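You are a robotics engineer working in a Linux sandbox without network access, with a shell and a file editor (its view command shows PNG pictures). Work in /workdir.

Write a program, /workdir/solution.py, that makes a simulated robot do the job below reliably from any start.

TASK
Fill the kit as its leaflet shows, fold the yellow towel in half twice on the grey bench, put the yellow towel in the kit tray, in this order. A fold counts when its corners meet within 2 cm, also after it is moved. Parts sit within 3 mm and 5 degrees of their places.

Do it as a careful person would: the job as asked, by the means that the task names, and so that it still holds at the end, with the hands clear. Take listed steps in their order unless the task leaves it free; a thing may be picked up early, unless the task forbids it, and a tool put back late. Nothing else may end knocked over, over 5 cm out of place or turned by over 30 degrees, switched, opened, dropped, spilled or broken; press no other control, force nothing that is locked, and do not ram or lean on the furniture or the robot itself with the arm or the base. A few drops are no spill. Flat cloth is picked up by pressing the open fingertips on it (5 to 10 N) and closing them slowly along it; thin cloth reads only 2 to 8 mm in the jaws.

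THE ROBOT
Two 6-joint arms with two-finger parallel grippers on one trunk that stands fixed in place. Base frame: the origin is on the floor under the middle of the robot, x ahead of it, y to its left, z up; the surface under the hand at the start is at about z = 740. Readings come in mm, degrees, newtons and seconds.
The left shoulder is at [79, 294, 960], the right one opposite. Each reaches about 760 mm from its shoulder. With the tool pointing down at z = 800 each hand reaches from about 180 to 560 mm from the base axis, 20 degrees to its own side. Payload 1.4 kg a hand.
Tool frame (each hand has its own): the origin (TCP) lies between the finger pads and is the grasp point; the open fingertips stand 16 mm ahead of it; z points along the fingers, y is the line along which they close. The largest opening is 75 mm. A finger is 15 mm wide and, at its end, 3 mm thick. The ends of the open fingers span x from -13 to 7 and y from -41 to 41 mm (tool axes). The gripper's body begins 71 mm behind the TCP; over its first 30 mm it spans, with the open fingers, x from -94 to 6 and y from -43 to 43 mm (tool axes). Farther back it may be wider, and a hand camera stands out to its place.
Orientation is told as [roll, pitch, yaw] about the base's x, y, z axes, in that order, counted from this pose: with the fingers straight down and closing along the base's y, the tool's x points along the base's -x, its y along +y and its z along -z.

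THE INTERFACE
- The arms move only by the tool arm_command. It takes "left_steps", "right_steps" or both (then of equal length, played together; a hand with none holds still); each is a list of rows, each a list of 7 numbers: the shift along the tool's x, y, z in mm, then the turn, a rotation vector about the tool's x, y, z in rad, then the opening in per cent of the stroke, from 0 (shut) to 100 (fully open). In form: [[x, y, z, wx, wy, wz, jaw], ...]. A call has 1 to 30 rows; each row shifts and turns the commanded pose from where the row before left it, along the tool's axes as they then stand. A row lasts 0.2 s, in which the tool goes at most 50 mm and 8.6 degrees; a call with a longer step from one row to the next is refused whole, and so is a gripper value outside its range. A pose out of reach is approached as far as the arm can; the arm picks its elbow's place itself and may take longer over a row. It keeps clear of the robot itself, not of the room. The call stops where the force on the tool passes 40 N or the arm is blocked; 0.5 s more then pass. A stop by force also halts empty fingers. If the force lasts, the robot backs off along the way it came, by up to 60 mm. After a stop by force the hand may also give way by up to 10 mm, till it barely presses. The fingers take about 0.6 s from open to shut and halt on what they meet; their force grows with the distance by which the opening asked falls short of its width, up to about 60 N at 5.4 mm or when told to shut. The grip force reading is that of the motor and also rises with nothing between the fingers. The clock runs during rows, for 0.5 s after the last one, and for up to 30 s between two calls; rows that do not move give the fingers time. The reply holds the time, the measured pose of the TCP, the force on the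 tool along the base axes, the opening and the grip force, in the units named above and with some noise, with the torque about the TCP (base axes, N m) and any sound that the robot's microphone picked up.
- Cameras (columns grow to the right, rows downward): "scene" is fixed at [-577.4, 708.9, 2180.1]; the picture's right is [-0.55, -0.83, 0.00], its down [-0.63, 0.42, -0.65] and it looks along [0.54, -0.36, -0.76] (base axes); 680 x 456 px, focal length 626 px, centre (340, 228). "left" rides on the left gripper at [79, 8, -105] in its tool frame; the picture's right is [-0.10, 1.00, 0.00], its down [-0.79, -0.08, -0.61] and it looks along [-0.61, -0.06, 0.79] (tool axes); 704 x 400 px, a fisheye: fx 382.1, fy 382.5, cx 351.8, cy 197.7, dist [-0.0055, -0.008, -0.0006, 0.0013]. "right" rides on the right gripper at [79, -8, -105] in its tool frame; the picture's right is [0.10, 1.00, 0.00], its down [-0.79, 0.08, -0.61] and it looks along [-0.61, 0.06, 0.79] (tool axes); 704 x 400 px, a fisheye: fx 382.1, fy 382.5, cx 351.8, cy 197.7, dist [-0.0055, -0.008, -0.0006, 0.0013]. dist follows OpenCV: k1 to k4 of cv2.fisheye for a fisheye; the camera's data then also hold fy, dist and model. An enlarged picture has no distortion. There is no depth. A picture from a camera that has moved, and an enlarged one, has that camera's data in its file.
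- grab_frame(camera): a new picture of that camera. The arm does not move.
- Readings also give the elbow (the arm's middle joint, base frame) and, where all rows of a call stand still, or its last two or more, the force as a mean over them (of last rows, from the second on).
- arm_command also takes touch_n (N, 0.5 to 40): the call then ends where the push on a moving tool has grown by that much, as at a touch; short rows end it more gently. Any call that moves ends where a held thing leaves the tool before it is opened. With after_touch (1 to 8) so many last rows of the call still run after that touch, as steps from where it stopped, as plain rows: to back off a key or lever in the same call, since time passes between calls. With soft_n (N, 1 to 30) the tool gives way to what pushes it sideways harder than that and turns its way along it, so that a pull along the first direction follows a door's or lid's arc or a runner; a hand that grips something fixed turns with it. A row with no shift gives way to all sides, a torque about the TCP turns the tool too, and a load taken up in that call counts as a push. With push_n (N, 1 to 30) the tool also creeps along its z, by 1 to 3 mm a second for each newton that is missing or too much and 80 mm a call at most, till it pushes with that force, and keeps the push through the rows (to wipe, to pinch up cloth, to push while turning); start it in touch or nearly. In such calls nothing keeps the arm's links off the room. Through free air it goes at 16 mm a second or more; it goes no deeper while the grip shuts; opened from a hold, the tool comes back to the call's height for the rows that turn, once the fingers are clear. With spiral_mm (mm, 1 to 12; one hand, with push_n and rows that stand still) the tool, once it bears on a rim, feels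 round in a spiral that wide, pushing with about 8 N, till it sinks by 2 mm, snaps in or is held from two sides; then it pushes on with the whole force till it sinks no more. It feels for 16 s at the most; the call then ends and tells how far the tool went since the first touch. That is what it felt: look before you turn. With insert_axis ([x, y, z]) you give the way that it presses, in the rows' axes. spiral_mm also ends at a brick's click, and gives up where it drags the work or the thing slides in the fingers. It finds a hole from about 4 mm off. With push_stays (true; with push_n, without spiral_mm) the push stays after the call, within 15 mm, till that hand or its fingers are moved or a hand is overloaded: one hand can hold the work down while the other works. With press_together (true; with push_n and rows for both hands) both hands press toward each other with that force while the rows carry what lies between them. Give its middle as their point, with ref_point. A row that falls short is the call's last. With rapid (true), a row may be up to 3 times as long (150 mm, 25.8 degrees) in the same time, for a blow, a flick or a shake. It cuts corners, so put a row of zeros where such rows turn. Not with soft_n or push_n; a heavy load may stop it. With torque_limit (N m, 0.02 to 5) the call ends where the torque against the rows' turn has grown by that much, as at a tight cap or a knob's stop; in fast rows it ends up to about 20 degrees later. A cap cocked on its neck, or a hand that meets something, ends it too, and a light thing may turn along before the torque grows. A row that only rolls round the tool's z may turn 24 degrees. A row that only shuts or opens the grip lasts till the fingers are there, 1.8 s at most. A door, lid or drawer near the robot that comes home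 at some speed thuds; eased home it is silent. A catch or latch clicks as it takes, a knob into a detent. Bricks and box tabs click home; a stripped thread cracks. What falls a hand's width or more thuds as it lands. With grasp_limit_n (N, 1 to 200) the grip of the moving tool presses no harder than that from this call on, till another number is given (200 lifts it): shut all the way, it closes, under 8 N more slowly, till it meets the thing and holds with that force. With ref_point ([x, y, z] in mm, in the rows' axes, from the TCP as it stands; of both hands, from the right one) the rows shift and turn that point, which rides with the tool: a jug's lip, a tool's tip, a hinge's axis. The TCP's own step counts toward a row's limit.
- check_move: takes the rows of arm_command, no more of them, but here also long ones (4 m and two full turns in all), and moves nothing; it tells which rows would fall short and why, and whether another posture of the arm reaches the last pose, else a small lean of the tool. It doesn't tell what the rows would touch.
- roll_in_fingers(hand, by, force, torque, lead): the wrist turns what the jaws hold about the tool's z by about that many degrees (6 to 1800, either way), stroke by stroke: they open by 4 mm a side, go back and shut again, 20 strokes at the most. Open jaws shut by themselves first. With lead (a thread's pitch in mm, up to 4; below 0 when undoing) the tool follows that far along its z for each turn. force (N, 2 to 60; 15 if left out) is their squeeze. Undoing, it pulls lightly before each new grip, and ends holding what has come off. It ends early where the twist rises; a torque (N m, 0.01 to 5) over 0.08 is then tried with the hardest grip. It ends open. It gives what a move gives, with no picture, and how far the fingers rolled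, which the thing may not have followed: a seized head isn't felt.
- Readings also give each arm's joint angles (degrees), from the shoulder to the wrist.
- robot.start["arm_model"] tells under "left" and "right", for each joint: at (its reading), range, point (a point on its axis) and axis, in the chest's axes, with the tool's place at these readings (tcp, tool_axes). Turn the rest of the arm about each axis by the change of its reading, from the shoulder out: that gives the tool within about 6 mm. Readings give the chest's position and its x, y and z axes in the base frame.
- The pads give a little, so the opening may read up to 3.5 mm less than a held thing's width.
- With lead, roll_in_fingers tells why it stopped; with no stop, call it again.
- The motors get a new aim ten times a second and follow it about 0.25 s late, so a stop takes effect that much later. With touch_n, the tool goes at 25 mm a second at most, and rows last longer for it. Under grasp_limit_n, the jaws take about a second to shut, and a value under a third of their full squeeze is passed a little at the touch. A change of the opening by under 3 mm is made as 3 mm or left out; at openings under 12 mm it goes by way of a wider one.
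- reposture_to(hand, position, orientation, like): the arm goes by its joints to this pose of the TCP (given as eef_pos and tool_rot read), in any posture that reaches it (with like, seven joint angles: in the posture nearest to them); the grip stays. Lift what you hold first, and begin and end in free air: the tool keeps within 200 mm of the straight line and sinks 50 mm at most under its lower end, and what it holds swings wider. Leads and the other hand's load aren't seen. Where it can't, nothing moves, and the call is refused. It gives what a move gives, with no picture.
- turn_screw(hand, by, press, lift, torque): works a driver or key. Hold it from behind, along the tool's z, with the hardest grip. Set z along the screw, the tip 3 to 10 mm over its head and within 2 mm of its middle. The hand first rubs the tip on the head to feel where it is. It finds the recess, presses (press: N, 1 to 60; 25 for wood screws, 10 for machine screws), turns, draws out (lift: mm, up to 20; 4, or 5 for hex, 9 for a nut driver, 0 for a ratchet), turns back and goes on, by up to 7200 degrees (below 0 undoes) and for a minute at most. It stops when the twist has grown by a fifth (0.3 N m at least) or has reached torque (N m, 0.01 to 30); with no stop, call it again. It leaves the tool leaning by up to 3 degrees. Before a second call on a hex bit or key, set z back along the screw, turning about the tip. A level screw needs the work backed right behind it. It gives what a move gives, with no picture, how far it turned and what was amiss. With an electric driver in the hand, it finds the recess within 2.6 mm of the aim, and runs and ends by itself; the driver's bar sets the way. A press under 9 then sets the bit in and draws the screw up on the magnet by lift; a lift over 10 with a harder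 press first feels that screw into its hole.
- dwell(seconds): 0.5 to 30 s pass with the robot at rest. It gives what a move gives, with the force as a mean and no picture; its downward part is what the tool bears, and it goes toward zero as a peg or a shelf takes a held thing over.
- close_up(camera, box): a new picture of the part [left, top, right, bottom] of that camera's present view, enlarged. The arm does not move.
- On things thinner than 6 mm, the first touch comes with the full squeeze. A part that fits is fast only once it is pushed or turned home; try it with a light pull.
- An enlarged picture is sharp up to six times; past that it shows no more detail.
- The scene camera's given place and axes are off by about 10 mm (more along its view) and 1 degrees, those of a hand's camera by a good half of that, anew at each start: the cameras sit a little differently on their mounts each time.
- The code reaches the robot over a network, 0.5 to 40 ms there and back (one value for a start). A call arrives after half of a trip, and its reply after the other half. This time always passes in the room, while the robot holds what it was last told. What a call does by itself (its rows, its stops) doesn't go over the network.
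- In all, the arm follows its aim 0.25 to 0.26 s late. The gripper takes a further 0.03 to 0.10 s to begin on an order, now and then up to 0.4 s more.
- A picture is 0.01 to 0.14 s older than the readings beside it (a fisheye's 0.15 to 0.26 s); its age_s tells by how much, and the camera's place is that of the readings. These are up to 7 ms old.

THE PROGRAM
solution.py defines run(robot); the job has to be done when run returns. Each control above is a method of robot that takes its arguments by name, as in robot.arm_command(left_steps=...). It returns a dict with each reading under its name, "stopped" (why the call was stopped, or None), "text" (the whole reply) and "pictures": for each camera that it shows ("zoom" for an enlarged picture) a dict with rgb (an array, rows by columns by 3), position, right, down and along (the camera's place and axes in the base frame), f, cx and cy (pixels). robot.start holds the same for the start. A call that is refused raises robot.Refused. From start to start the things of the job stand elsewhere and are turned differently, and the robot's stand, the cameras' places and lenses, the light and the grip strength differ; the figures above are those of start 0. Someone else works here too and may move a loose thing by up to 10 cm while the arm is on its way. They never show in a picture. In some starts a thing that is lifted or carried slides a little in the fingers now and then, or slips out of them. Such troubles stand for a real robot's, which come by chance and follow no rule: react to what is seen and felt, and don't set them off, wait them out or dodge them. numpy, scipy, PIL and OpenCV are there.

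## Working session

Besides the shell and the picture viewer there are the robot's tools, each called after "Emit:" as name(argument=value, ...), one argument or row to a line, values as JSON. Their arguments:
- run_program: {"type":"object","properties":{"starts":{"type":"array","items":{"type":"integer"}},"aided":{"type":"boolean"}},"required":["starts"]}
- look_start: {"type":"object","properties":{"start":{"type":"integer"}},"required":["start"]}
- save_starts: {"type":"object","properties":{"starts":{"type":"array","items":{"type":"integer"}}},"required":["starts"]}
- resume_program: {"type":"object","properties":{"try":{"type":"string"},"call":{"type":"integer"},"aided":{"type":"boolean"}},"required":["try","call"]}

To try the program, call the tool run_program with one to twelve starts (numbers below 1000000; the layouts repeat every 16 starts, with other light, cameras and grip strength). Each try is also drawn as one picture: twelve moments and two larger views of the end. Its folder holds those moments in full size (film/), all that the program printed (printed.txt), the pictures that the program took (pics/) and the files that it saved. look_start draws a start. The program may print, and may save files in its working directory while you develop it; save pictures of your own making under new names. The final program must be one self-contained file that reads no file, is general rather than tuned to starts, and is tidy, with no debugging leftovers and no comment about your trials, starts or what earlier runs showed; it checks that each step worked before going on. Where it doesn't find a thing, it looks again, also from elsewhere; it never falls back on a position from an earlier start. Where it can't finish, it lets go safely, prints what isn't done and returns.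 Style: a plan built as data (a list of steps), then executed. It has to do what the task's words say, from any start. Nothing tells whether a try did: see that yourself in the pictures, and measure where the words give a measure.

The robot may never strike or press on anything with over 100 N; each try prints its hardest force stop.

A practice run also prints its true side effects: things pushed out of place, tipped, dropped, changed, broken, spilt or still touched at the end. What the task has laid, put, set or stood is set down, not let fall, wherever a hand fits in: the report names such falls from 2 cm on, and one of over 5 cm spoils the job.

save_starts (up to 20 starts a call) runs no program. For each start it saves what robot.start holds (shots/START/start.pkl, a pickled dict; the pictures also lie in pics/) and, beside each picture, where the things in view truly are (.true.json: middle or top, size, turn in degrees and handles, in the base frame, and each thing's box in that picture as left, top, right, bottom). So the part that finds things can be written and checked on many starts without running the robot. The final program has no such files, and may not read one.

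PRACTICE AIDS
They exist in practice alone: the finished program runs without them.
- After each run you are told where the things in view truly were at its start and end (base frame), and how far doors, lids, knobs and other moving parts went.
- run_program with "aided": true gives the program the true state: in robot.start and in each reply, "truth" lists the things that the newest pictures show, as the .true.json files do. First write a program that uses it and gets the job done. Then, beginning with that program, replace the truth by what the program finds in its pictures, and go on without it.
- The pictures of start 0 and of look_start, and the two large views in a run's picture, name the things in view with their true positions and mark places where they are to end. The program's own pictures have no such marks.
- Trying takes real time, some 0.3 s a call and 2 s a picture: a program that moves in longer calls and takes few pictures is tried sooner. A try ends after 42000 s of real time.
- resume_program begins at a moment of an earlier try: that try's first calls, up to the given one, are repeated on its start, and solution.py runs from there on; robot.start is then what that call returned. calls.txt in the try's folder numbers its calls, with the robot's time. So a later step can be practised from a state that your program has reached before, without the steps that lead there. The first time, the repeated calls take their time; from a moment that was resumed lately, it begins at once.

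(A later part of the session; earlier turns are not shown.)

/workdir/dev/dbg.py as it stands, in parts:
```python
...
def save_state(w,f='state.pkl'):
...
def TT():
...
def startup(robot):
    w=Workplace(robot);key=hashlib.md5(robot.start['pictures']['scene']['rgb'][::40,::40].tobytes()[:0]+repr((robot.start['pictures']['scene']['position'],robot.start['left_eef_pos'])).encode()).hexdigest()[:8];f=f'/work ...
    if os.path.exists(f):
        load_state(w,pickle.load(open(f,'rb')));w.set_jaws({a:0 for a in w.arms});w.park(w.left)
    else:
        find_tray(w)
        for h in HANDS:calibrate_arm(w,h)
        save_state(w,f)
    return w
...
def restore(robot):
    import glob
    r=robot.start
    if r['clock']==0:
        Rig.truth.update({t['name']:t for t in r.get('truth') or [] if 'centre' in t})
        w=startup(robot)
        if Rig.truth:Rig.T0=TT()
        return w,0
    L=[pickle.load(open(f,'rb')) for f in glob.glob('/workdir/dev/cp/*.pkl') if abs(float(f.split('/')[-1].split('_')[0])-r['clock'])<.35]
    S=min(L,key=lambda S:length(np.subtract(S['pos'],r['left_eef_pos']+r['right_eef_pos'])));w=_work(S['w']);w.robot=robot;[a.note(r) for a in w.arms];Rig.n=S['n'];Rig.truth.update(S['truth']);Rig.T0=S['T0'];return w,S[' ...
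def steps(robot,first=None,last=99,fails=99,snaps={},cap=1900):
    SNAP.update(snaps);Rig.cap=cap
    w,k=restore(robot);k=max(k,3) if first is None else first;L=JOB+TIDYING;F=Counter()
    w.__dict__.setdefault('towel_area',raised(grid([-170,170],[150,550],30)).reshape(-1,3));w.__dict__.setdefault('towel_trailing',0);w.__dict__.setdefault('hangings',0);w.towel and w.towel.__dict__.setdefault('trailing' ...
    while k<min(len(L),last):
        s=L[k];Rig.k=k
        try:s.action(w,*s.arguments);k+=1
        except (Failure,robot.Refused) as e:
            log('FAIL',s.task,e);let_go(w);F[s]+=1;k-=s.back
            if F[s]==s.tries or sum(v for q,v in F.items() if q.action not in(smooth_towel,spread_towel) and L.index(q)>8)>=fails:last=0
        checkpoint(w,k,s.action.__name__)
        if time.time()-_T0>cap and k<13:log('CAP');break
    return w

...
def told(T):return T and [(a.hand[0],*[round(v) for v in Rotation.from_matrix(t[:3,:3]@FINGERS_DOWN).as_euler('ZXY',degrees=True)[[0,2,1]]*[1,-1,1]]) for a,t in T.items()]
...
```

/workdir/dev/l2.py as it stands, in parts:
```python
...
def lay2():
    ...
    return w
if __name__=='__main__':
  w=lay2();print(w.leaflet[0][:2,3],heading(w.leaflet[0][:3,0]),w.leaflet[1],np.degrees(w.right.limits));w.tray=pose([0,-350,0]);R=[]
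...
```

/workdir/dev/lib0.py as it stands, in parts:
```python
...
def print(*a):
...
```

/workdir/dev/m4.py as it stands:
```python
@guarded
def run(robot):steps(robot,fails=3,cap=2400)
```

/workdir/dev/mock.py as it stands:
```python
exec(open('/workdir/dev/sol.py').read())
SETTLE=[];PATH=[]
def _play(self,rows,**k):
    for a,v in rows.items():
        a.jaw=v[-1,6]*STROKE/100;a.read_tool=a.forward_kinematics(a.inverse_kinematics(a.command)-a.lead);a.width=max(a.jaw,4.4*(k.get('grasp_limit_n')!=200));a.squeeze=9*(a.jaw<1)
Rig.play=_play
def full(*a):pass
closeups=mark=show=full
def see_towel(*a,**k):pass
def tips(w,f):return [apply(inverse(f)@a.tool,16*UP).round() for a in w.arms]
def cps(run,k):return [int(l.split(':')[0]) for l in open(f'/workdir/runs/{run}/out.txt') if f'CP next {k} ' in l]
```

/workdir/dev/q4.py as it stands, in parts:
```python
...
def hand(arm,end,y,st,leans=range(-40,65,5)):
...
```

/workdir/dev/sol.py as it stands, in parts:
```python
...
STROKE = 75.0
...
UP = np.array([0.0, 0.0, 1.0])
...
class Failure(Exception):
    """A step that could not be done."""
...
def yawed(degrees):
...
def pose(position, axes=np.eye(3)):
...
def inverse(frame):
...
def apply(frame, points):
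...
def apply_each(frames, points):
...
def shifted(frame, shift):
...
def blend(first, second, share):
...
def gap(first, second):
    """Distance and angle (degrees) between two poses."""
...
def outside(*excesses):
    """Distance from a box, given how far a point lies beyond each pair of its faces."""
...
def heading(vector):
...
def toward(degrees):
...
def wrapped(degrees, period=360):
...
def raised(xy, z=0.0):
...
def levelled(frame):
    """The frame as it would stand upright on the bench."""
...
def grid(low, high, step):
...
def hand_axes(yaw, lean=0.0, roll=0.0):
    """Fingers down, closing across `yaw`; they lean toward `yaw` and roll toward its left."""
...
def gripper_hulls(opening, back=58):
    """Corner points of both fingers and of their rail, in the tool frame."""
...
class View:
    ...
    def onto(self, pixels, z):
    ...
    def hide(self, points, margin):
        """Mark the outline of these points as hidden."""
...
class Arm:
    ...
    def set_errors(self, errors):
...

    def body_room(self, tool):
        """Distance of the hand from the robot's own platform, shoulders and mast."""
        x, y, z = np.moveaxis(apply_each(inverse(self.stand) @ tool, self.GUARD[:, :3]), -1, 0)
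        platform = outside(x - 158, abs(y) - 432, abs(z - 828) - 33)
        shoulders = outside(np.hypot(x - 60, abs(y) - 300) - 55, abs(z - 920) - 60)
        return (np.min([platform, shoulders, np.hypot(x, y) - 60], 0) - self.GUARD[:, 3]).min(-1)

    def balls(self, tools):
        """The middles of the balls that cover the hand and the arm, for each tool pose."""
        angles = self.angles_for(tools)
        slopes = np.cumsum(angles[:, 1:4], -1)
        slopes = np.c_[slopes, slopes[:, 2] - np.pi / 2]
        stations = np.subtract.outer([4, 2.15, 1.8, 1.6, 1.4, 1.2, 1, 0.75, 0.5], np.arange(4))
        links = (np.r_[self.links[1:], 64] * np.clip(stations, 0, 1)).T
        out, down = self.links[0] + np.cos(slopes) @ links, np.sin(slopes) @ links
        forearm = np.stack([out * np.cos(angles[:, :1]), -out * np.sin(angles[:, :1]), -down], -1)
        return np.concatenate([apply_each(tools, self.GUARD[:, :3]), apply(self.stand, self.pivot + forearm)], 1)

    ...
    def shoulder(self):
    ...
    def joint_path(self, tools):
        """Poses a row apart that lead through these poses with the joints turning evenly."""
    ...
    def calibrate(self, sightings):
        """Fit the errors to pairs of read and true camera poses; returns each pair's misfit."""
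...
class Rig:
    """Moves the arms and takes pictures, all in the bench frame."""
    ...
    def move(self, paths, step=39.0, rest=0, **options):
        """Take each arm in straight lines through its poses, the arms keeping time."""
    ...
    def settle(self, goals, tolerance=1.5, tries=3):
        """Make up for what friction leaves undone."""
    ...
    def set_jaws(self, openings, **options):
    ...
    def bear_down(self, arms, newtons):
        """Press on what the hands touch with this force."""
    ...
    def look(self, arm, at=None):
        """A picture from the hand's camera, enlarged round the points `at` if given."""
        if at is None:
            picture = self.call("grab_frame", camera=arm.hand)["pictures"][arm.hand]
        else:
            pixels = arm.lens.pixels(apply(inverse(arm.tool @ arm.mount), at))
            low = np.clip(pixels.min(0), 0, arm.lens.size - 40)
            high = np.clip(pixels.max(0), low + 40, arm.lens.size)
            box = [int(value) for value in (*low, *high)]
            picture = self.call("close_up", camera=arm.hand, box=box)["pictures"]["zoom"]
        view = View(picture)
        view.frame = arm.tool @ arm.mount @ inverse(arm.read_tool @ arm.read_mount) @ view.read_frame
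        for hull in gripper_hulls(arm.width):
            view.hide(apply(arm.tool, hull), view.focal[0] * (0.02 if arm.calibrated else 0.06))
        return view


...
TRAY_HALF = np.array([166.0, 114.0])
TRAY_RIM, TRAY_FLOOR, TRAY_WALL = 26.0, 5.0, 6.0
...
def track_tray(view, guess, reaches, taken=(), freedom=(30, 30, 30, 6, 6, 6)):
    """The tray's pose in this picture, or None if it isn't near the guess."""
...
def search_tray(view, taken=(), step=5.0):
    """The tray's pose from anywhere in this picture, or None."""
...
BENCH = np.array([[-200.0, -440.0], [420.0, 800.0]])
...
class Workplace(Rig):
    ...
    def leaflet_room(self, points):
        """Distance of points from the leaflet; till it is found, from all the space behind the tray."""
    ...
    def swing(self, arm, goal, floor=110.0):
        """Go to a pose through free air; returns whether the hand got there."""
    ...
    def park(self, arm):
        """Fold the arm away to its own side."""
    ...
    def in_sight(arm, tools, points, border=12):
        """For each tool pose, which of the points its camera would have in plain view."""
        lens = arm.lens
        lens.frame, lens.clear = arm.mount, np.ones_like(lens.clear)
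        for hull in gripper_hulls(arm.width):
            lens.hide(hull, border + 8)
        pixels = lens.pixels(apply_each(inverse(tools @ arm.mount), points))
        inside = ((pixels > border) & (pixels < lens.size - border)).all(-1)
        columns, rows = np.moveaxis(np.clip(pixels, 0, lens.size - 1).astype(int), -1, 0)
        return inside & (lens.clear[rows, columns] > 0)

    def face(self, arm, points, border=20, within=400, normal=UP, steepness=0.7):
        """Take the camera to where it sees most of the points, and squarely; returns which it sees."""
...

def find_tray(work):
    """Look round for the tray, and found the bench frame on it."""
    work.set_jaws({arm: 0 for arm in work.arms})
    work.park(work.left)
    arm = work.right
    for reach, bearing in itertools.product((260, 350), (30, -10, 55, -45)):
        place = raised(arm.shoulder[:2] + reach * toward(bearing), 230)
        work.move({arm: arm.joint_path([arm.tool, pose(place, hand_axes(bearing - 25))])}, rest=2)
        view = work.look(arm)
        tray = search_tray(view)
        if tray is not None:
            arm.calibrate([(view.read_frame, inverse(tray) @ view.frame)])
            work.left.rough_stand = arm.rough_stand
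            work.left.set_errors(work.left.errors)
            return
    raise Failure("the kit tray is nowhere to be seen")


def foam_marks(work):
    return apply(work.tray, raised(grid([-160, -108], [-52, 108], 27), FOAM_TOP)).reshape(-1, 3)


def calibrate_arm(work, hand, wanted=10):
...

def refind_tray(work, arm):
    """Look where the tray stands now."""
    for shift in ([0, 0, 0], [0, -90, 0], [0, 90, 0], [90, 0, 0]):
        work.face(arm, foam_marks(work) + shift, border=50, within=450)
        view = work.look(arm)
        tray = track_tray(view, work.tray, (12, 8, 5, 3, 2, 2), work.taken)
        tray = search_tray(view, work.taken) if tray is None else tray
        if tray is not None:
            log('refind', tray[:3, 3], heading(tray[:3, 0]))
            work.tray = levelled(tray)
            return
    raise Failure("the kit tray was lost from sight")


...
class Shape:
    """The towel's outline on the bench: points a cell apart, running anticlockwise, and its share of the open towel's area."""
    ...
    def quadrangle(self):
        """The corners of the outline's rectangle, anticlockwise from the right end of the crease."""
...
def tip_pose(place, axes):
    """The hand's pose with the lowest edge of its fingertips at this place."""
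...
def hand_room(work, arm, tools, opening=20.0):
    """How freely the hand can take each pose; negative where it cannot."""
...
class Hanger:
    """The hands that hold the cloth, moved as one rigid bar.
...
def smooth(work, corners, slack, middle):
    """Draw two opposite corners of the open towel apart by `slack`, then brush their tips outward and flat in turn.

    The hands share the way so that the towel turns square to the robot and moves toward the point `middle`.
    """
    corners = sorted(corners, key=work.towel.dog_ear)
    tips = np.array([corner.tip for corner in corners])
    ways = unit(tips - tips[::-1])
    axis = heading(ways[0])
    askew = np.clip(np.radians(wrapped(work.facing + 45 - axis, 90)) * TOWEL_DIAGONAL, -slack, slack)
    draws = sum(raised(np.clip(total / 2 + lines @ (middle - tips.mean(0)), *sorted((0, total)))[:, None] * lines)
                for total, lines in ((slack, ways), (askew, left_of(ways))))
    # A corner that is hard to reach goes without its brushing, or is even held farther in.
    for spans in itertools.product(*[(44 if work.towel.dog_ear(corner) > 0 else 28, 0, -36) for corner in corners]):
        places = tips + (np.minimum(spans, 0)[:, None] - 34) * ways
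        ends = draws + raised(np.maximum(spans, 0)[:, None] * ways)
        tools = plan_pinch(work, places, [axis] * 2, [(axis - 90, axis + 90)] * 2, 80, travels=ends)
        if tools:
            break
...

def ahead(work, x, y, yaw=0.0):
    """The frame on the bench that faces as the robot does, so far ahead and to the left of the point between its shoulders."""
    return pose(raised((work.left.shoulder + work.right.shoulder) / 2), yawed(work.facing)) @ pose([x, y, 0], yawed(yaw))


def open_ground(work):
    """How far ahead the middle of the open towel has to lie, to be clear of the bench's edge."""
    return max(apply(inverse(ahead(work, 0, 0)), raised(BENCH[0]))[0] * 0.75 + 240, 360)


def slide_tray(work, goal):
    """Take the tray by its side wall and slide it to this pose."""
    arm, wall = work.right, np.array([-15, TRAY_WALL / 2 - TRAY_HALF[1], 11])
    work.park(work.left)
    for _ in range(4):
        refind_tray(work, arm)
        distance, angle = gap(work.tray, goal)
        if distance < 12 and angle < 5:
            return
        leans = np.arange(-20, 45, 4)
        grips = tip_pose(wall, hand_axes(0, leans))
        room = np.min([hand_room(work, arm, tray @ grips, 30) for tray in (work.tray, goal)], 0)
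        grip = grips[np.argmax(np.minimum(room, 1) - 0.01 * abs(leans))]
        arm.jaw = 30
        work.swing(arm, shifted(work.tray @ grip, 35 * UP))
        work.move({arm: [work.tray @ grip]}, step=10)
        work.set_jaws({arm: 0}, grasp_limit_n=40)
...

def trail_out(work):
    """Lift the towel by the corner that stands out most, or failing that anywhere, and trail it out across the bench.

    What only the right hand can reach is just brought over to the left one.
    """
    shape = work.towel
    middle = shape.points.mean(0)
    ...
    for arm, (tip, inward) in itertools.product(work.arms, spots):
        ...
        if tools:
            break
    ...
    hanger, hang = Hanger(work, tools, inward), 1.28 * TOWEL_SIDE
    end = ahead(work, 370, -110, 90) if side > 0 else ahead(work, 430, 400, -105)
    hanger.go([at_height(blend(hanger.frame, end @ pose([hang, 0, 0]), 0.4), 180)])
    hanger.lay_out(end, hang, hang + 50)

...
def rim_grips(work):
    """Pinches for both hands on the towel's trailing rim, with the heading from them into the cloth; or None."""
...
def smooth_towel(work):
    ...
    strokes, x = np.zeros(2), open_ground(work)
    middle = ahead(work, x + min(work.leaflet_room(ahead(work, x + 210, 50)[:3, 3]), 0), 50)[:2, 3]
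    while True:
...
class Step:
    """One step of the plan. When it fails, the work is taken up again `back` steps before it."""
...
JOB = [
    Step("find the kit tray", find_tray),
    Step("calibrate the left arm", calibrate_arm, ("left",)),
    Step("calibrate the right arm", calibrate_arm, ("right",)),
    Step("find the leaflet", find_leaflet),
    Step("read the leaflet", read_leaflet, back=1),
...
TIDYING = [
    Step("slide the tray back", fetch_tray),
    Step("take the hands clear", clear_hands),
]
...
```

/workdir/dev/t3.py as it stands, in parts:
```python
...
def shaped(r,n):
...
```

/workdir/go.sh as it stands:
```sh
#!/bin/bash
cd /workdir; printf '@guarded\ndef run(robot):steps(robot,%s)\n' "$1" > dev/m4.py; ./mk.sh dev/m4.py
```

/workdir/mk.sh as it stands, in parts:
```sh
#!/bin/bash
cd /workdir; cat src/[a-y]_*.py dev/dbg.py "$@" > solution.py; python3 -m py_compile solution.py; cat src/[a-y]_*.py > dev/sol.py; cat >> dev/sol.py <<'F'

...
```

```bash
cd /workdir && ./ed <<'EOF'
f=F('a')
f.sub('    def body_room(','    def balls(','''    def platform_room(self, points):
        """Distance of points from the robot's own platform, as seen from above."""
        x, y, _ = np.moveaxis(apply(inverse(self.stand), points), -1, 0)
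        return outside(x - 158, abs(y) - 432)

    def sees_past_platform(self, eyes, points):
        """Whether the platform leaves the lines of sight from these eyes to these points free."""
        shares = (np.clip((z - points[..., 2:]) / (eyes - points)[..., 2:], 0, 1) for z in (55, 121))
        return np.all([self.platform_room(points + share * (eyes - points)) > 0 for share in shares], 0)

    def body_room(self, tool):
        """Distance of the hand from the robot's own platform, shoulders and mast."""
        balls = apply_each(tool, self.GUARD[:, :3])
        x, y, z = np.moveaxis(apply(inverse(self.stand), balls), -1, 0)
        platform = outside(self.platform_room(balls), abs(z - 828) - 33)
        shoulders = outside(np.hypot(x - 60, abs(y) - 300) - 55, abs(z - 920) - 60)
        return (np.min([platform, shoulders, np.hypot(x, y) - 60], 0) - self.GUARD[:, 3]).min(-1)

''')
f.rep('''        for hull in gripper_hulls(arm.width):
            view.hide(apply(arm.tool, hull), view.focal''','''        free = arm.sees_past_platform(view.eye, view.onto(grid([0, 0], view.size, 4), 0))
        view.clear = cv2.resize(np.float32(free.T), view.size)
        for hull in gripper_hulls(arm.width):
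            view.hide(apply(arm.tool, hull), view.focal''')
f=F('c')
f.rep('''        return inside & (lens.clear[rows, columns] > 0)''','''        return inside & (lens.clear[rows, columns] > 0) & arm.sees_past_platform(cameras[:, None, :3, 3], points)''')
f.rep('''        lens = arm.lens
''','''        lens, cameras = arm.lens, tools @ arm.mount
''')
f.rep('inverse(tools @ arm.mount), points','inverse(cameras), points')
f.sub('def find_tray','def foam_marks','''def find_tray(work):
    """Look round for the tray, lastly under the robot's platform, and found the bench frame on it."""
    work.set_jaws({arm: 0 for arm in work.arms})
    looks = [*itertools.product([work.right], (260, 350), (30, -10, 55, -45), [-25]),
             *itertools.product([work.left], (460, 400), (-55, -42), [-70])]
    for arm, reach, bearing, aside in looks:
        other = work.other(arm)
        work.park(other)
        place = raised(arm.shoulder[:2] + reach * toward(bearing), 230 if arm is work.right else 150)
        work.move({arm: arm.joint_path([arm.tool, pose(place, hand_axes(bearing + aside))])}, rest=2)
        view = work.look(arm)
        tray = search_tray(view)
        if tray is not None:
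            arm.calibrate([(view.read_frame, inverse(tray) @ view.frame)])
            other.rough_stand = arm.rough_stand
            other.set_errors(other.errors)
            log('found', arm.hand, reach, bearing, view.dbg, inverse(arm.rough_stand)[:3, 3], work.facing)
            return
    raise Failure("the kit tray is nowhere to be seen")


''')
f.sub('def refind_tray','','''def refind_tray(work):
    """Look where the tray stands now."""
    for shift, arm in itertools.product(([0, 0, 0], [0, -90, 0], [0, 90, 0], [90, 0, 0]), work.arms[::-1]):
        work.park(work.other(arm))
        work.face(arm, foam_marks(work) + shift, border=50, within=450)
        view = work.look(arm)
        tray = track_tray(view, work.tray, (12, 8, 5, 3, 2, 2), work.taken)
        tray = search_tray(view, work.taken) if tray is None else tray
        if tray is not None:
            log('refind', arm.hand, tray[:3, 3], heading(tray[:3, 0]))
            work.tray = levelled(tray)
            return
    raise Failure("the kit tray was lost from sight")


def drag_tray(work, goal, opening):
    """Take the tray by its side wall, near the middle if that is free, and draw it to this pose."""
    arm = work.right
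    x, lean = (values.ravel() for values in np.meshgrid(np.arange(-15, 130, 20), np.arange(-20, 45, 4)))
    grips = tip_pose(x[:, None] * [1, 0, 0] + [0, TRAY_WALL / 2 - TRAY_HALF[1], 11], hand_axes(0, lean))
    trays = [shifted(blend(work.tray, goal, share), z * UP) for share in np.linspace(0, 1, 9) for z in (0, 50)]
    room = np.min([np.minimum(hand_room(work, arm, tray @ grips, 30), arm.body_room(tray @ grips) - 20) for tray in trays], 0)
    grip = grips[np.argmax(np.minimum(room, 1) - 0.01 * abs(lean) - 0.01 * x)]
    log('drag', goal[:2, 3], grip[:3, 3], told({arm: grip}), room.max())
    work.park(work.left)
    arm.jaw = opening
    work.swing(arm, shifted(work.tray @ grip, 35 * UP))
    work.move({arm: [work.tray @ grip]}, step=10)
    work.set_jaws({arm: 0}, grasp_limit_n=40)
    if arm.width > TRAY_WALL / 3:
        work.move({arm: [goal @ grip]}, step=12, rest=1)
        work.settle({arm: goal @ grip}, 4)
        work.bear_down([arm], 0)
        work.tray = levelled(arm.tool @ inverse(grip))
    work.set_jaws({arm: 30})
    work.move({arm: [shifted(arm.tool, 50 * UP)]}, step=15)


def slide_tray(work, goal):
    """Slide the tray till it is seen at this pose."""
    for _ in range(4):
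        refind_tray(work)
        distance, angle = gap(work.tray, goal)
        if distance < 12 and angle < 5:
            return
        drag_tray(work, goal, 30)
    raise Failure("the tray would not slide")


def uncovered(work, first, last, room):
    """The tray's first pose between two values of y with so much room between its foam and the robot's platform."""
    foam = apply(inverse(work.tray), foam_marks(work))
    ys = [y for y in np.linspace(first, last) if work.right.platform_room(foam + [0, y, 0]).min() > room]
    return pose([0, [*ys, last][0], 0])


def uncover_tray(work):
    """Draw the tray to the left if the robot's platform overhangs its pockets."""
    if work.right.platform_room(foam_marks(work)).min() < 0:
        goal = uncovered(work, 0, 280, 80)
        drag_tray(work, goal, STROKE)
        if gap(work.tray, goal)[0] > 25:
            raise Failure("the tray would not slide")
''')
F('f').rep('refind_tray(work, arm)','refind_tray(work)')
f=F('i')
f.sub('def ahead','def trail_out','''def ahead(work, x, y, yaw=0.0):
    """The frame on the bench so far ahead and to the left of the point between the robot's shoulders.

    The more askew the robot stands, the nearer that point is taken to the shoulder that is at the bench.
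    """
    middle = pose(raised((work.left.shoulder + work.right.shoulder) / 2), yawed(work.facing))
    askew = np.sin(np.radians(work.facing)) ** 3
    return middle @ pose([280 * abs(askew), -850 * askew, 0], yawed(35 * askew)) @ pose([x, y, 0], yawed(yaw))


def forward(work):
    return heading(ahead(work, 0, 0)[:3, 0])


def open_ground(work):
    """How far ahead the middle of the open towel has to lie, to be clear of the bench's edge."""
    return max(apply(inverse(ahead(work, 0, 0)), raised(BENCH[0]))[0] * 0.75 + 240, 360)


def make_room(work):
    """Slide the tray to the right, out of the way of the towel."""
    last = BENCH[0, 1] + 0.75 * TRAY_HALF[1]
    slide_tray(work, uncovered(work, np.clip(work.right.shoulder[1] - 100, last, 0), last, 30))


''')
a,b=f.t.split('def trail_out');f.t=a+'def trail_out'+b.replace('work.facing','forward(work)');f.w()
f.rep('''    middle = ahead(work, x + min(work.leaflet_room(ahead(work, x + 210, 50)[:3, 3]), 0), 50)[:2, 3]''','''    middle = ahead(work, x + min(work.leaflet_room(ahead(work, x + 210, 50)[:3, 3]), 0), 50)''')
f.rep('''        side = np.sign(wrapped(inward - forward(work)))''','''        side = np.sign(wrapped(inward))''')
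f.rep('''    end = ahead(work, 370, -110, 90) if side > 0 else ahead(work, 430, 400, -105)
''','''    x, y = max(work.left.shoulder[0] + 370, BENCH[0, 0] + 120), ahead(work, 360, 50)[1, 3]
    end = pose([x, y - 160, 0], yawed(90)) if side > 0 else pose([x + 60, y + 350, 0], yawed(-105))
''')
f=F('h')
f.rep('wrapped(work.facing + 45 - axis, 90)','wrapped(heading(middle[:3, 0]) + 45 - axis, 90)');f.rep('lines @ (middle - tips','lines @ (middle[:2, 3] - tips')
f.rep('turns square to the robot and moves toward the point `middle`','turns and moves toward the frame `middle`')
f=F('j')
f.rep('''    Step("calibrate the left''','''    Step("draw the tray clear of the robot", uncover_tray, back=1),
    Step("calibrate the left''')
f=F('dev/dbg.py')
f.rep('L=JOB+TIDYING','L=JOB[1:]+TIDYING');f.rep('        find_tray(w)\n','        find_tray(w);uncover_tray(w)\n');f.rep('        save_state(w,f)','        if abs(w.facing)<20:save_state(w,f)')
f.rep('''        w=startup(robot)
        if Rig.truth:Rig.T0=TT()''','''        if Rig.truth:Rig.T0=TT()
        w=startup(robot)''')
EOF
./go.sh 'fails=3,cap=2400,last=6'; cd dev; cat > t1.py <<'E'
exec(open('l2.py').read().split("if __name__")[0]);exec(open('t3.py').read().split("\n",1)[1].split("if __name__")[0])
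def put(w,f,size,tr):
    c=grid(*BENCH+[[-64,4],[-4,-4]],2);p=apply(inverse(f),raised(c));w.towel=Shape((abs(p[...,:2])<np.array(size)/2).all(-1),c[0,0],heading(f[:3,0])+tr,False,np.zeros(c.shape[:2],bool))
def log(*a):
    if a[0] in('drag','trail','pair','release','smooth','uncurl','F1','F2','grip','RESYNC'):print('  ',*[str(x).replace(' ','') if isinstance(x,list) else x for x in a[:5] if not(isinstance(x,list) and x and isinstance(x[0],np.ndarray))])
_e=eased;W=[]
def eased(w,t,*a):
    o=_e(w,t,*a);W.extend((float(hand_room(w,a,o[a][None])[0]),a.hand[0],apply(t[a],16*UP).round().tolist()) for a in t);return o
def T(f,*a):
    W.clear()
    try:f(w,*a)
    except Failure as e:print('  FAIL',e)
    print(f.__name__,W and min(W)[0]<=0 and min(W))
Hanger.tighten=lambda s:250
for w in(lay2(),shaped('165_start39',443)):
    print(w.facing,ahead(w,open_ground(w),50)[:2,3],forward(w));w.park(w.left);w.park(w.right)
    refind_tray=lambda w:0
    T(uncover_tray);T(make_room)
    for k in range(3):put(w,pose([0,430,0],yawed(k*50)),(150,220),0);T(trail_out)
    if w.facing<20:break
    g=ahead(w,360,50)
    for tr in(0,180):put(w,g,(290,335),tr);r=rim_grips(w);r and T(hang_out,*r)
    put(w,g,(315,335),0)
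    for d in(0,1):T(smooth,w.towel.quadrangle()[d::2],20,g)
    T(uncurl,w.towel.quadrangle()[2],34);T(fold_once);put(w,ahead(w,345,10),(157,335),0);T(raise_ridge);T(fold_again);T(stow_towel);T(fetch_tray)
E
python3 t1.py
```

```text
45.00000000000001 [ 32.2 335.5] 57.374368670764596
   drag [  0.  268.6] [  25. -111.   27.] [('r',0,0,0)] 2.0714285714285836
uncover_tray []
   drag [   0.  -354.5] [  25. -111.   27.] [('r',0,0,0)] 10.0
make_room []
   trail [('l',45,30,0)] [-73.1 537.1] -45
   release [('l',-6,45,0)]
trail_out False
   trail [('l',5,30,0)] [-35.  556.4] -85
   release [('l',-5,45,0)]
trail_out False
   trail [('l',55,18,0)] [-119.4  482.6] -35
   release [('l',-5,45,0)]
trail_out False
   pair [199. 356. -20. 494.] 259 238 [('r',-14,39,0),('l',-20,36,0)]
   release [('r',-13,42,0),('l',-19,24,0)]
hang_out (-0.06556101118683544, 'r', [284.0, 272.0, 89.0])
   pair [-134.  314.   85.  176.] 259 58 [('l',-24,6,0),('r',-20,0,0)]
   release [('l',-24,6,0),('r',-20,0,0)]
hang_out False
   smooth [('l',14,36,0),('r',14,0,0)] 20 [  5.  11.  -5. -12.] (28, 28)
smooth False
   smooth [('r',21,39,0),('l',-79,0,0)] 20 [ 8.  9. -9. -8.] (28, 28)
smooth (-0.4815085734835134, 'r', [307.0, 286.0, 89.0])
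   uncurl 34 [('l',12,33,0)] [-23.7 557.3]
uncurl False
   F1 [('r',147,0,0),('l',-33,15,0)] 
fold_once False
   F2 [('r',57,15,0)] 
  FAIL no ridge has risen
raise_ridge False
   grip [('r',57,0,0)] [16.  3. 11.] 
fold_again False
stow_towel False
   drag [0. 0.] [  25. -111.   27.] [('r',0,0,0)] 10.0
fetch_tray []
-0.5695445908691856 [-13.9  48.6] -0.569578967387201
uncover_tray []
make_room []
   trail [('l',45,0,0)] [-73.1 537.1] -45
   release [('l',-15,0,0)]
trail_out False
   trail [('l',-86,-6,0)] [129.5 416.9] 184
   release [('l',-15,0,0)]
trail_out False
   trail [('l',-34,0,0)] [-93.7 339.3] 56
   release [('l',0,12,0)]
trail_out False
```

```bash
cd /workdir && ls && cat go.sh && wc -l src/* && ls runs | tail -5
```

```text
__pycache__
dev
ed
fl.sh
go.sh
l1.sh
lg.sh
mk.sh
pics
rn.sh
runs
rv.sh
shots
sm.py
solution.py
src
src_bite
src_c15
src_c16
src_c17
src_c19
src_c21
src_c22
src_c23
src_face
src_hem
src_mid
src_pull
src_ridge
src_two
start0
strip.py
vt.sh
#!/bin/bash
cd /workdir; printf '@guarded\ndef run(robot):steps(robot,%s)\n' "$1" > dev/m4.py; ./mk.sh dev/m4.py
   509 src/a_base.py
   158 src/b_tray.py
   273 src/c_cell.py
   281 src/d_parts.py
    83 src/e_leaflet.py
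   301 src/f_kit.py
   204 src/g_towel.py
   309 src/h_cloth.py
   292 src/i_fold.py
   102 src/j_plan.py
  2512 total
166_start58
166_start59
166_start60
166_start61
166_start63
```

```bash
cd /workdir && cat src/i_fold.py src/j_plan.py
```

```text
# ---------------------------------------------------------------- folding the towel

MOST_HANGINGS = 26


def ahead(work, x, y, yaw=0.0):
    """The frame on the bench so far ahead and to the left of the point between the robot's shoulders.

    The more askew the robot stands, the nearer that point is taken to the shoulder that is at the bench.
    """
    middle = pose(raised((work.left.shoulder + work.right.shoulder) / 2), yawed(work.facing))
    askew = np.sin(np.radians(work.facing)) ** 3
    return middle @ pose([280 * abs(askew), -850 * askew, 0], yawed(35 * askew)) @ pose([x, y, 0], yawed(yaw))


def forward(work):
    return heading(ahead(work, 0, 0)[:3, 0])


def open_ground(work):
    """How far ahead the middle of the open towel has to lie, to be clear of the bench's edge."""
    return max(apply(inverse(ahead(work, 0, 0)), raised(BENCH[0]))[0] * 0.75 + 240, 360)


def make_room(work):
    """Slide the tray to the right, out of the way of the towel."""
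    last = BENCH[0, 1] + 0.75 * TRAY_HALF[1]
    slide_tray(work, uncovered(work, np.clip(work.right.shoulder[1] - 100, last, 0), last, 30))


def trail_out(work):
    """Lift the towel by the corner that stands out most, or failing that anywhere, and trail it out across the bench.

    What only the right hand can reach is just brought over to the left one.
    """
    shape = work.towel
    middle = shape.points.mean(0)
    corners = sorted(shape.corners(), key=lambda corner: corner.doubt - length(corner.tip - middle) / 20 + work.random.uniform())
    spots = [(corner.tip, corner.inward) for corner in corners] + [(tip, heading(middle - tip)) for tip in shape.points[::30]]
    for arm, (tip, inward) in itertools.product(work.arms, spots):
        side = np.sign(wrapped(inward))
        tools = plan_pinch(work, [tip + 46 * toward(inward)], [inward], [inward - 90 * side], 40, [arm])
        if tools:
            break
    else:
        raise Failure("the towel cannot be reached")
    log('trail', told(tools), tip, round(inward))
    pinch(work, tools)
    hanger, hang = Hanger(work, tools, inward), 1.28 * TOWEL_SIDE
    x, y = max(work.left.shoulder[0] + 370, BENCH[0, 0] + 120), ahead(work, 360, 50)[1, 3]
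    end = pose([x, y - 160, 0], yawed(90)) if side > 0 else pose([x + 60, y + 350, 0], yawed(-105))
    hanger.go([at_height(blend(hanger.frame, end @ pose([hang, 0, 0]), 0.4), 180)])
    hanger.lay_out(end, hang, hang + 50)


def hang_out(work, tools, trailing):
    """Lift the towel by two spots of its rim, stretch it and lay it down again, toward the robot or away from it."""
    pinch(work, tools)
    hanger, hang = Hanger(work, tools, trailing), TOWEL_SIDE - 50
    middle = ahead(work, open_ground(work), 50, 180 * (abs(wrapped(trailing - forward(work))) > 90))
    hanger.go([at_height(blend(hanger.frame, middle, share), share * (hang + 70)) for share in (0.35, 1)])
    middle = work.outward(work.left, middle, max(hanger.tighten() / 2 - 150, 0))
    hanger.lay_out(middle @ pose([-105, 0, 0]), hang, hang + 50)


def rim_grips(work):
    """Pinches for both hands on the towel's trailing rim, with the heading from them into the cloth; or None."""
    # Where two hems lie on each other, a pinch farther in catches only the upper one.
    doubled = work.towel.share < 0.6 and work.towel.rectangle()[2] < 20
    for ends in work.towel.chords(PINCH_INSET + 18 * doubled)[:40]:
        inward = heading(ends[1] - ends[0]) + 90
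        slant = wrapped(inward - forward(work), 180)
        tools = abs(slant) < 70 and plan_pinch(work, ends, [inward - 12, inward + 12], [forward(work) + slant] * 2, 50)
        if tools:
            log('pair', ends.round().ravel(), round(length(ends[1] - ends[0])), round(inward), told(tools))
            return tools, inward
    return None


def leeway(work):
    """By how much a flaw in the outline is forgiven, once it has outlasted many hangings."""
    return 1.5 * max(work.hangings - MOST_HANGINGS / 2, 0)


def lies_open(work):
    """Whether all four corners of the towel lie out, whatever pleats are left where it was held."""
    first, *trailed, last = work.towel.quadrangle()
    breadth = min(length(trailed[0].tip - trailed[1].tip) - 12, length(first.tip - last.tip))
    return work.towel.share > 0.72 and breadth > TOWEL_SIDE - 55 - leeway(work)


def spread_towel(work):
    """Lift the towel and lay it out again till it lies open; where that gets nowhere, begin afresh from a corner."""
    see_towel(work)
    in_vain = 0
    while work.hangings < MOST_HANGINGS:
        grips = work.towel.share > 0.32 and in_vain < 3 and rim_grips(work)
        if grips:
            hang_out(work, *grips)
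        else:
            trail_out(work)
        see_towel(work)
        if lies_open(work):
            return
        in_vain = in_vain + (work.towel.share < 0.7) if grips else 0
        mark(work)
    raise Failure("the towel would not lie open")


def smooth_towel(work):
    """Draw the open towel flat along its diagonals, till its outline is the full rectangle.

    A corner that stays turned in lies under the cloth, where no stroke reaches it; then the towel is turned over.
    """
    strokes, x = np.zeros(2), open_ground(work)
    middle = ahead(work, x + min(work.leaflet_room(ahead(work, x + 210, 50)[:3, 3]), 0), 50)
    while True:
        corners = work.towel.quadrangle()
        tips = np.array([corner.tip for corner in corners])
        slacks = TOWEL_DIAGONAL - length(tips[:2] - tips[2:])
        dog_ears = np.reshape([work.towel.dog_ear(corner) > leeway(work) for corner in corners], (2, 2)).any(0)
        log('slacks', slacks[:2], [round(work.towel.dog_ear(corner)) for corner in corners])
        if max(slacks.max() - 2, slacks.mean() + 2, work.towel.rectangle()[2]) < 10 + leeway(work) and not dog_ears.any():
            closeups(work)
            return
        diagonal = np.argmax(slacks + 15 * dog_ears - 5 * strokes)
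        if strokes[diagonal] == (2 if dog_ears[diagonal] else 3) or strokes.sum() == 5:
            grips = dog_ears[diagonal] and slacks[diagonal] < 40 and rim_grips(work)
            if grips:
                log('FLIP')
                hang_out(work, grips[0], grips[1] + 180)
            raise Failure("the towel does not lie flat")
        smooth(work, corners[diagonal::2], max(slacks[diagonal] + 6, 0), middle)
        strokes[diagonal] += 1
        see_towel(work)


def lay_corner_down(work):
    """See that the far left corner does not stand up, since it will end on top with nothing to hold it down."""
    for span in (34, 30, 40):
        corner = min(work.towel.quadrangle(), key=lambda corner: toward(corner.inward) @ toward(forward(work) + 45))
        if tip_height(work, work.left, corner) < 6:
            return
        uncurl(work, corner, span)
        see_towel(work)
        smooth_towel(work)


def fold_once(work):
    """Lift the towel by its middle line with both hands and lay it down doubled, the crease toward the robot."""
    frame, size, _ = work.towel.rectangle()
    width, depth = TOWEL_SIDES if size[1] < TOWEL_SIDE - 2 else TOWEL_SIDES[::-1]
    places, axis = [], heading(frame[:3, 0])
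    for y in (36 - width / 2, width / 2 - 36):
        held, trailed = work.towel.extent(frame, y)
        # What is missing of the length lies mostly in pleats where the towel was held.
        places.append(apply(frame, [(held + trailed) / 2 - (depth - trailed + held) / 4, y, 0]))
    tools = plan_pinch(work, places, [axis] * 2, [(axis - 90, axis + 90)] * 2, 10)
    if tools is None:
        raise Failure("the open towel cannot be reached")
    # Fingers that shut on the bench may draw in more of one half, so they only push up a ridge there.
    hover(work, tools, 66)
    press(work, tools, 2)
    work_jaws(work, tools, 32)
    log('tent', tips(work, frame), rel(frame))
    full(work, *tools)
    work.move({arm: [at_height(tool, arm.tool[2, 3] + 6)] for arm, tool in tools.items()}, step=6, rest=1)
    clamp(work, tools)
    if not all(map(holds, tools)):
        raise Failure("the fingers did not catch the cloth")
    log('F1', told(tools), tips(work, frame), rel(frame))
    work.towel_size = np.array([depth / 2, width])
    hanger = Hanger(work, work.arms, forward(work))
    hanger.widen(8)
    end = ahead(work, open_ground(work) / 2 + 105, 10)
    hanger.double(end, depth / 2 - 15, 225, 40)
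    work.set_jaws({arm: 18 for arm in work.arms})
    hanger.go([end @ twist([-35, 0, 35, 0, -40, 0])], 12)
    hanger.withdraw()


def raise_ridge(work):
    """Pinch the doubled towel at the middle of its crease and draw that back, which raises a ridge through both layers.

    A pinch anywhere else would catch only the upper layer.
    """
    arm, (frame, (width, _), _) = work.right, work.towel.rectangle()
    bite, *stations = ({arm: frame @ tip_pose([x - width / 2, 2, z], hand_axes(0, 15))} for x, z in ((16, 0), (16, 36), (-24, 36)))
    log('F2', told(bite), rel(frame))
    pinch(work, bite, 56, 2)
    glide(work, stations, 9, 1)
    work_jaws(work, [arm], 40)
    log('ridge', tips(work, frame)[1], rel(frame))
    full(work, arm)
    work.move({arm: [shifted(arm.aim, 60 * UP)]}, step=15)
    see_towel(work, 3.0)
    if work.towel.rectangle()[1][1] > work.towel_size[1] - 45:
        raise Failure("no ridge has risen")


def way_in(work, distance, z):
    """Where the right hand holds the folded towel at this distance from its place in the bay."""
    return work.tray @ pose(BAY_MIDDLE + [12, distance - 56, z], yawed(90))


def fold_again(work):
    """Lift the doubled towel by its ridge and lay it down doubled again, the new crease toward the tray.

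    The crease is left standing up, so that the fingers can take all four layers again.
    """
    arm, (frame, size, _), (width, depth) = work.right, work.towel.rectangle(), work.towel_size
    end, leans = way_in(work, 228, 3), np.arange(0, 41, 4)
    start = end @ pose([205, 0, 140], yawed(-90))
    grips = tip_pose([16, 3, 11], hand_axes(0, leans))
    room = np.min([hand_room(work, arm, place @ grips) for place in (frame, start)], 0)
    grip = frame @ grips[np.argmax(np.minimum(room, 3) - 0.01 * leans)]
    hover(work, {arm: grip}, 62)
    work.move({arm: [grip]}, 9, 1)
    work.settle({arm: grip})
    full(work, arm)
    clamp(work, [arm])
    log('grip', told({arm: grip}), tips(work, frame)[1], rel(frame))
    full(work, arm)
    if arm.width < 2.5 * LAYER:
        raise Failure("the fingers did not catch both layers")
    work.towel_size = np.array([depth / 2, width])
    hanger = Hanger(work, [arm], heading(frame[:3, 1]))
    hanger.double(end, size[1] / 2 + 3, 205, 0)
    hanger.go([end], 4, 1)
    full(work, arm)
    work_jaws(work, [arm], 12)
    arm.jaw = 40
    hanger.go([end @ twist([-2, 0, 9, 0, -18, 0])], 5, 1)
    full(work, arm)


def check_fold(work):
    """See that the towel's outline is the rectangle that the first fold should have left."""
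    see_towel(work, 3.0)
    _, size, stray = work.towel.rectangle()
    closeups(work)
    notch = max(corner.bluntness for corner in work.towel.quadrangle()[1:3])
    if max(*abs(size - work.towel_size) - [-2, 1], stray, notch - 2) > 7.5 + leeway(work) / 2:
        raise Failure("the towel's corners do not meet")


def check_stack(work):
    """See that the twice folded towel has straight and square edges where it lies free of the right hand."""
    hand = pose(raised(apply(work.right.tool, FINGERTIP * UP)), yawed(work.towel_trailing))
    see_towel(work, 5.0, beyond=hand @ pose([45, 0, 0]))
    _, size, stray = work.towel.rectangle()
    closeups(work)
    if abs(size - work.towel_size)[1] > 14 or stray > 12:
        raise Failure("the towel's corners do not meet")


def stow_towel(work):
    """Take the folded towel by its crease and draw it over the tray's wall into the bay."""
    arm = work.right
    work.park(work.left)
    full(work, arm)
    work.move({arm: [shifted(arm.aim, -4 * UP)]})
    clamp(work, [arm])
    full(work, arm)
    if not holds(arm):
        raise Failure("the fingers did not catch the folded towel")
    hanger = Hanger(work, [arm], heading(way_in(work, 0, 0)[:3, 0]))
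    hanger.go([way_in(work, *station) for station in ((240, 50), (205, 86), (135, 86), (65, 58), (-8, 24))], 12, 1)
    work_jaws(work, hanger.hands, 20, hanger.frame[:3, 3] - 100 * UP)
    hanger.go([hanger.frame @ pose([-x, 0, z]) for x, z in ((40, 20), (65, 58))], 8)
    say(work, 'out')
    work.expect_towel(work.tray @ pose(BAY_MIDDLE, yawed(90)), [-130, -120], [130, 120])


def check_tray(work):
    """See that the towel lies inside the tray's bay, still folded."""
    for _ in range(3):
        see_towel(work, TRAY_FLOOR + 5, convex=True)
        _, size, stray = work.towel.rectangle()
        inside = abs(apply(inverse(work.tray), raised(work.towel.points)) - BAY_MIDDLE).max() < TRAY_HALF[1] + 6
        closeups(work)
        if inside and max(*abs(size - work.towel_size), stray) < 22:
            return
    raise Failure("the towel does not lie folded in the bay")


def fetch_tray(work):
    """Slide the tray back to where it was found."""
    if gap(work.tray, np.eye(4))[0] > 12:
        slide_tray(work, np.eye(4))


# ---------------------------------------------------------------- the plan

def let_go(work):
    """Lower whatever the hands hold, release it and rise clear."""
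    for arm in work.arms:
        arm.forget_command()
    laden = [arm for arm in work.arms if holds(arm)]
    if laden:
        overhang = BENCH[0, 0] + 150 - min(arm.tool[0, 3] for arm in laden)
        if work.towel is not None and overhang > 0:
            busy = [arm for arm in work.arms if not work.is_parked(arm)]
            work.move({arm: [shifted(arm.tool, [overhang, 0, 10])] for arm in busy or laden}, step=20)
        lowered = {arm: [at_height(arm.tool, min(arm.tool[2, 3], GRIP_HEIGHT - PAD_AHEAD))] for arm in laden}
        work.move(lowered, step=10, touch_n=12)
        work.set_jaws({arm: arm.width + JAW_SPARE if work.towel is None else 60 for arm in laden})
    low = [arm for arm in work.arms if arm.tool[2, 3] < 80]
    if low:
        work.move({arm: [drawn_back(arm.tool), at_height(work.outward(arm, drawn_back(arm.tool), 60 * (len(low) - 1)), 110)]
                   for arm in low}, step=12)
    part_arms(work)


def part_arms(work):
    """Take the arms apart in small steps, each the way that gains most room."""
    shifts = 30 * np.array(list(itertools.product((-1, 0, 1), (-1, 0, 1), (0, 1))))
    for arm, other in [work.arms, work.arms[::-1]] * 5:
        tools = shifted(arm.tool, shifts)
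        room = arms_apart((arm, tools), (other, other.tool[None]))[:, 0]
        if room.min() > 20:
            return
        work.move({arm: [tools[np.argmax(room - crowding(hand_room(work, arm, tools)))]]}, step=15)


def clear_hands(work):
    for arm in work.arms:
        work.park(arm)


@dataclass(frozen=True)
class Step:
    """One step of the plan. When it fails, the work is taken up again `back` steps before it."""

    task: str
    action: Callable
    arguments: tuple = ()
    back: int = 0
    tries: int = 2


JOB = [
    Step("find the kit tray", find_tray),
    Step("draw the tray clear of the robot", uncover_tray, back=1),
    Step("calibrate the left arm", calibrate_arm, ("left",)),
    Step("calibrate the right arm", calibrate_arm, ("right",)),
    Step("find the leaflet", find_leaflet),
    Step("read the leaflet", read_leaflet, back=1),
    Step("find the kit's parts", find_parts),
    Step("put the ink jars in their pockets", fill_pockets, ("jar",), back=1, tries=3),
    Step("put the stamps in their pockets", fill_pockets, ("stamp",), back=2, tries=3),
    Step("check the kit", check_kit, back=3, tries=3),
    Step("slide the tray aside", make_room),
    Step("spread the towel", spread_towel, tries=8),
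    Step("smooth the towel", smooth_towel, back=1, tries=12),
    Step("lay the towel's corner down", lay_corner_down, back=2, tries=8),
    Step("fold the towel once", fold_once, back=3, tries=6),
    Step("check the first fold", check_fold, back=4, tries=6),
    Step("raise a ridge across the doubled towel", raise_ridge, back=1, tries=5),
    Step("fold the towel again", fold_again, back=6, tries=5),
    Step("check the second fold", check_stack, back=7, tries=6),
    Step("put the towel in the tray", stow_towel, back=8, tries=6),
    Step("check the towel in the tray", check_tray, back=9, tries=4),
]
TIDYING = [
    Step("slide the tray back", fetch_tray),
    Step("take the hands clear", clear_hands),
]


def execute(work, plan):
    """Work through the plan; returns the steps that are left undone."""
    position, failures = 0, Counter()
    while position < len(plan):
        step = plan[position]
        try:
            step.action(work, *step.arguments)
            position += 1
        except (Failure, work.robot.Refused, ValueError, LookupError, cv2.error) as trouble:
            print(f"Trouble in the step '{step.task}': {trouble}.")
            let_go(work)
            failures[step] += 1
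            if failures[step] == step.tries:
                break
            position -= step.back
    return plan[position:]


def run(robot):
    work = Workplace(robot)
    undone = execute(work, JOB) + execute(work, TIDYING)
    print("Not done: " + "; ".join(step.task for step in undone) if undone else "The job is done.")
```

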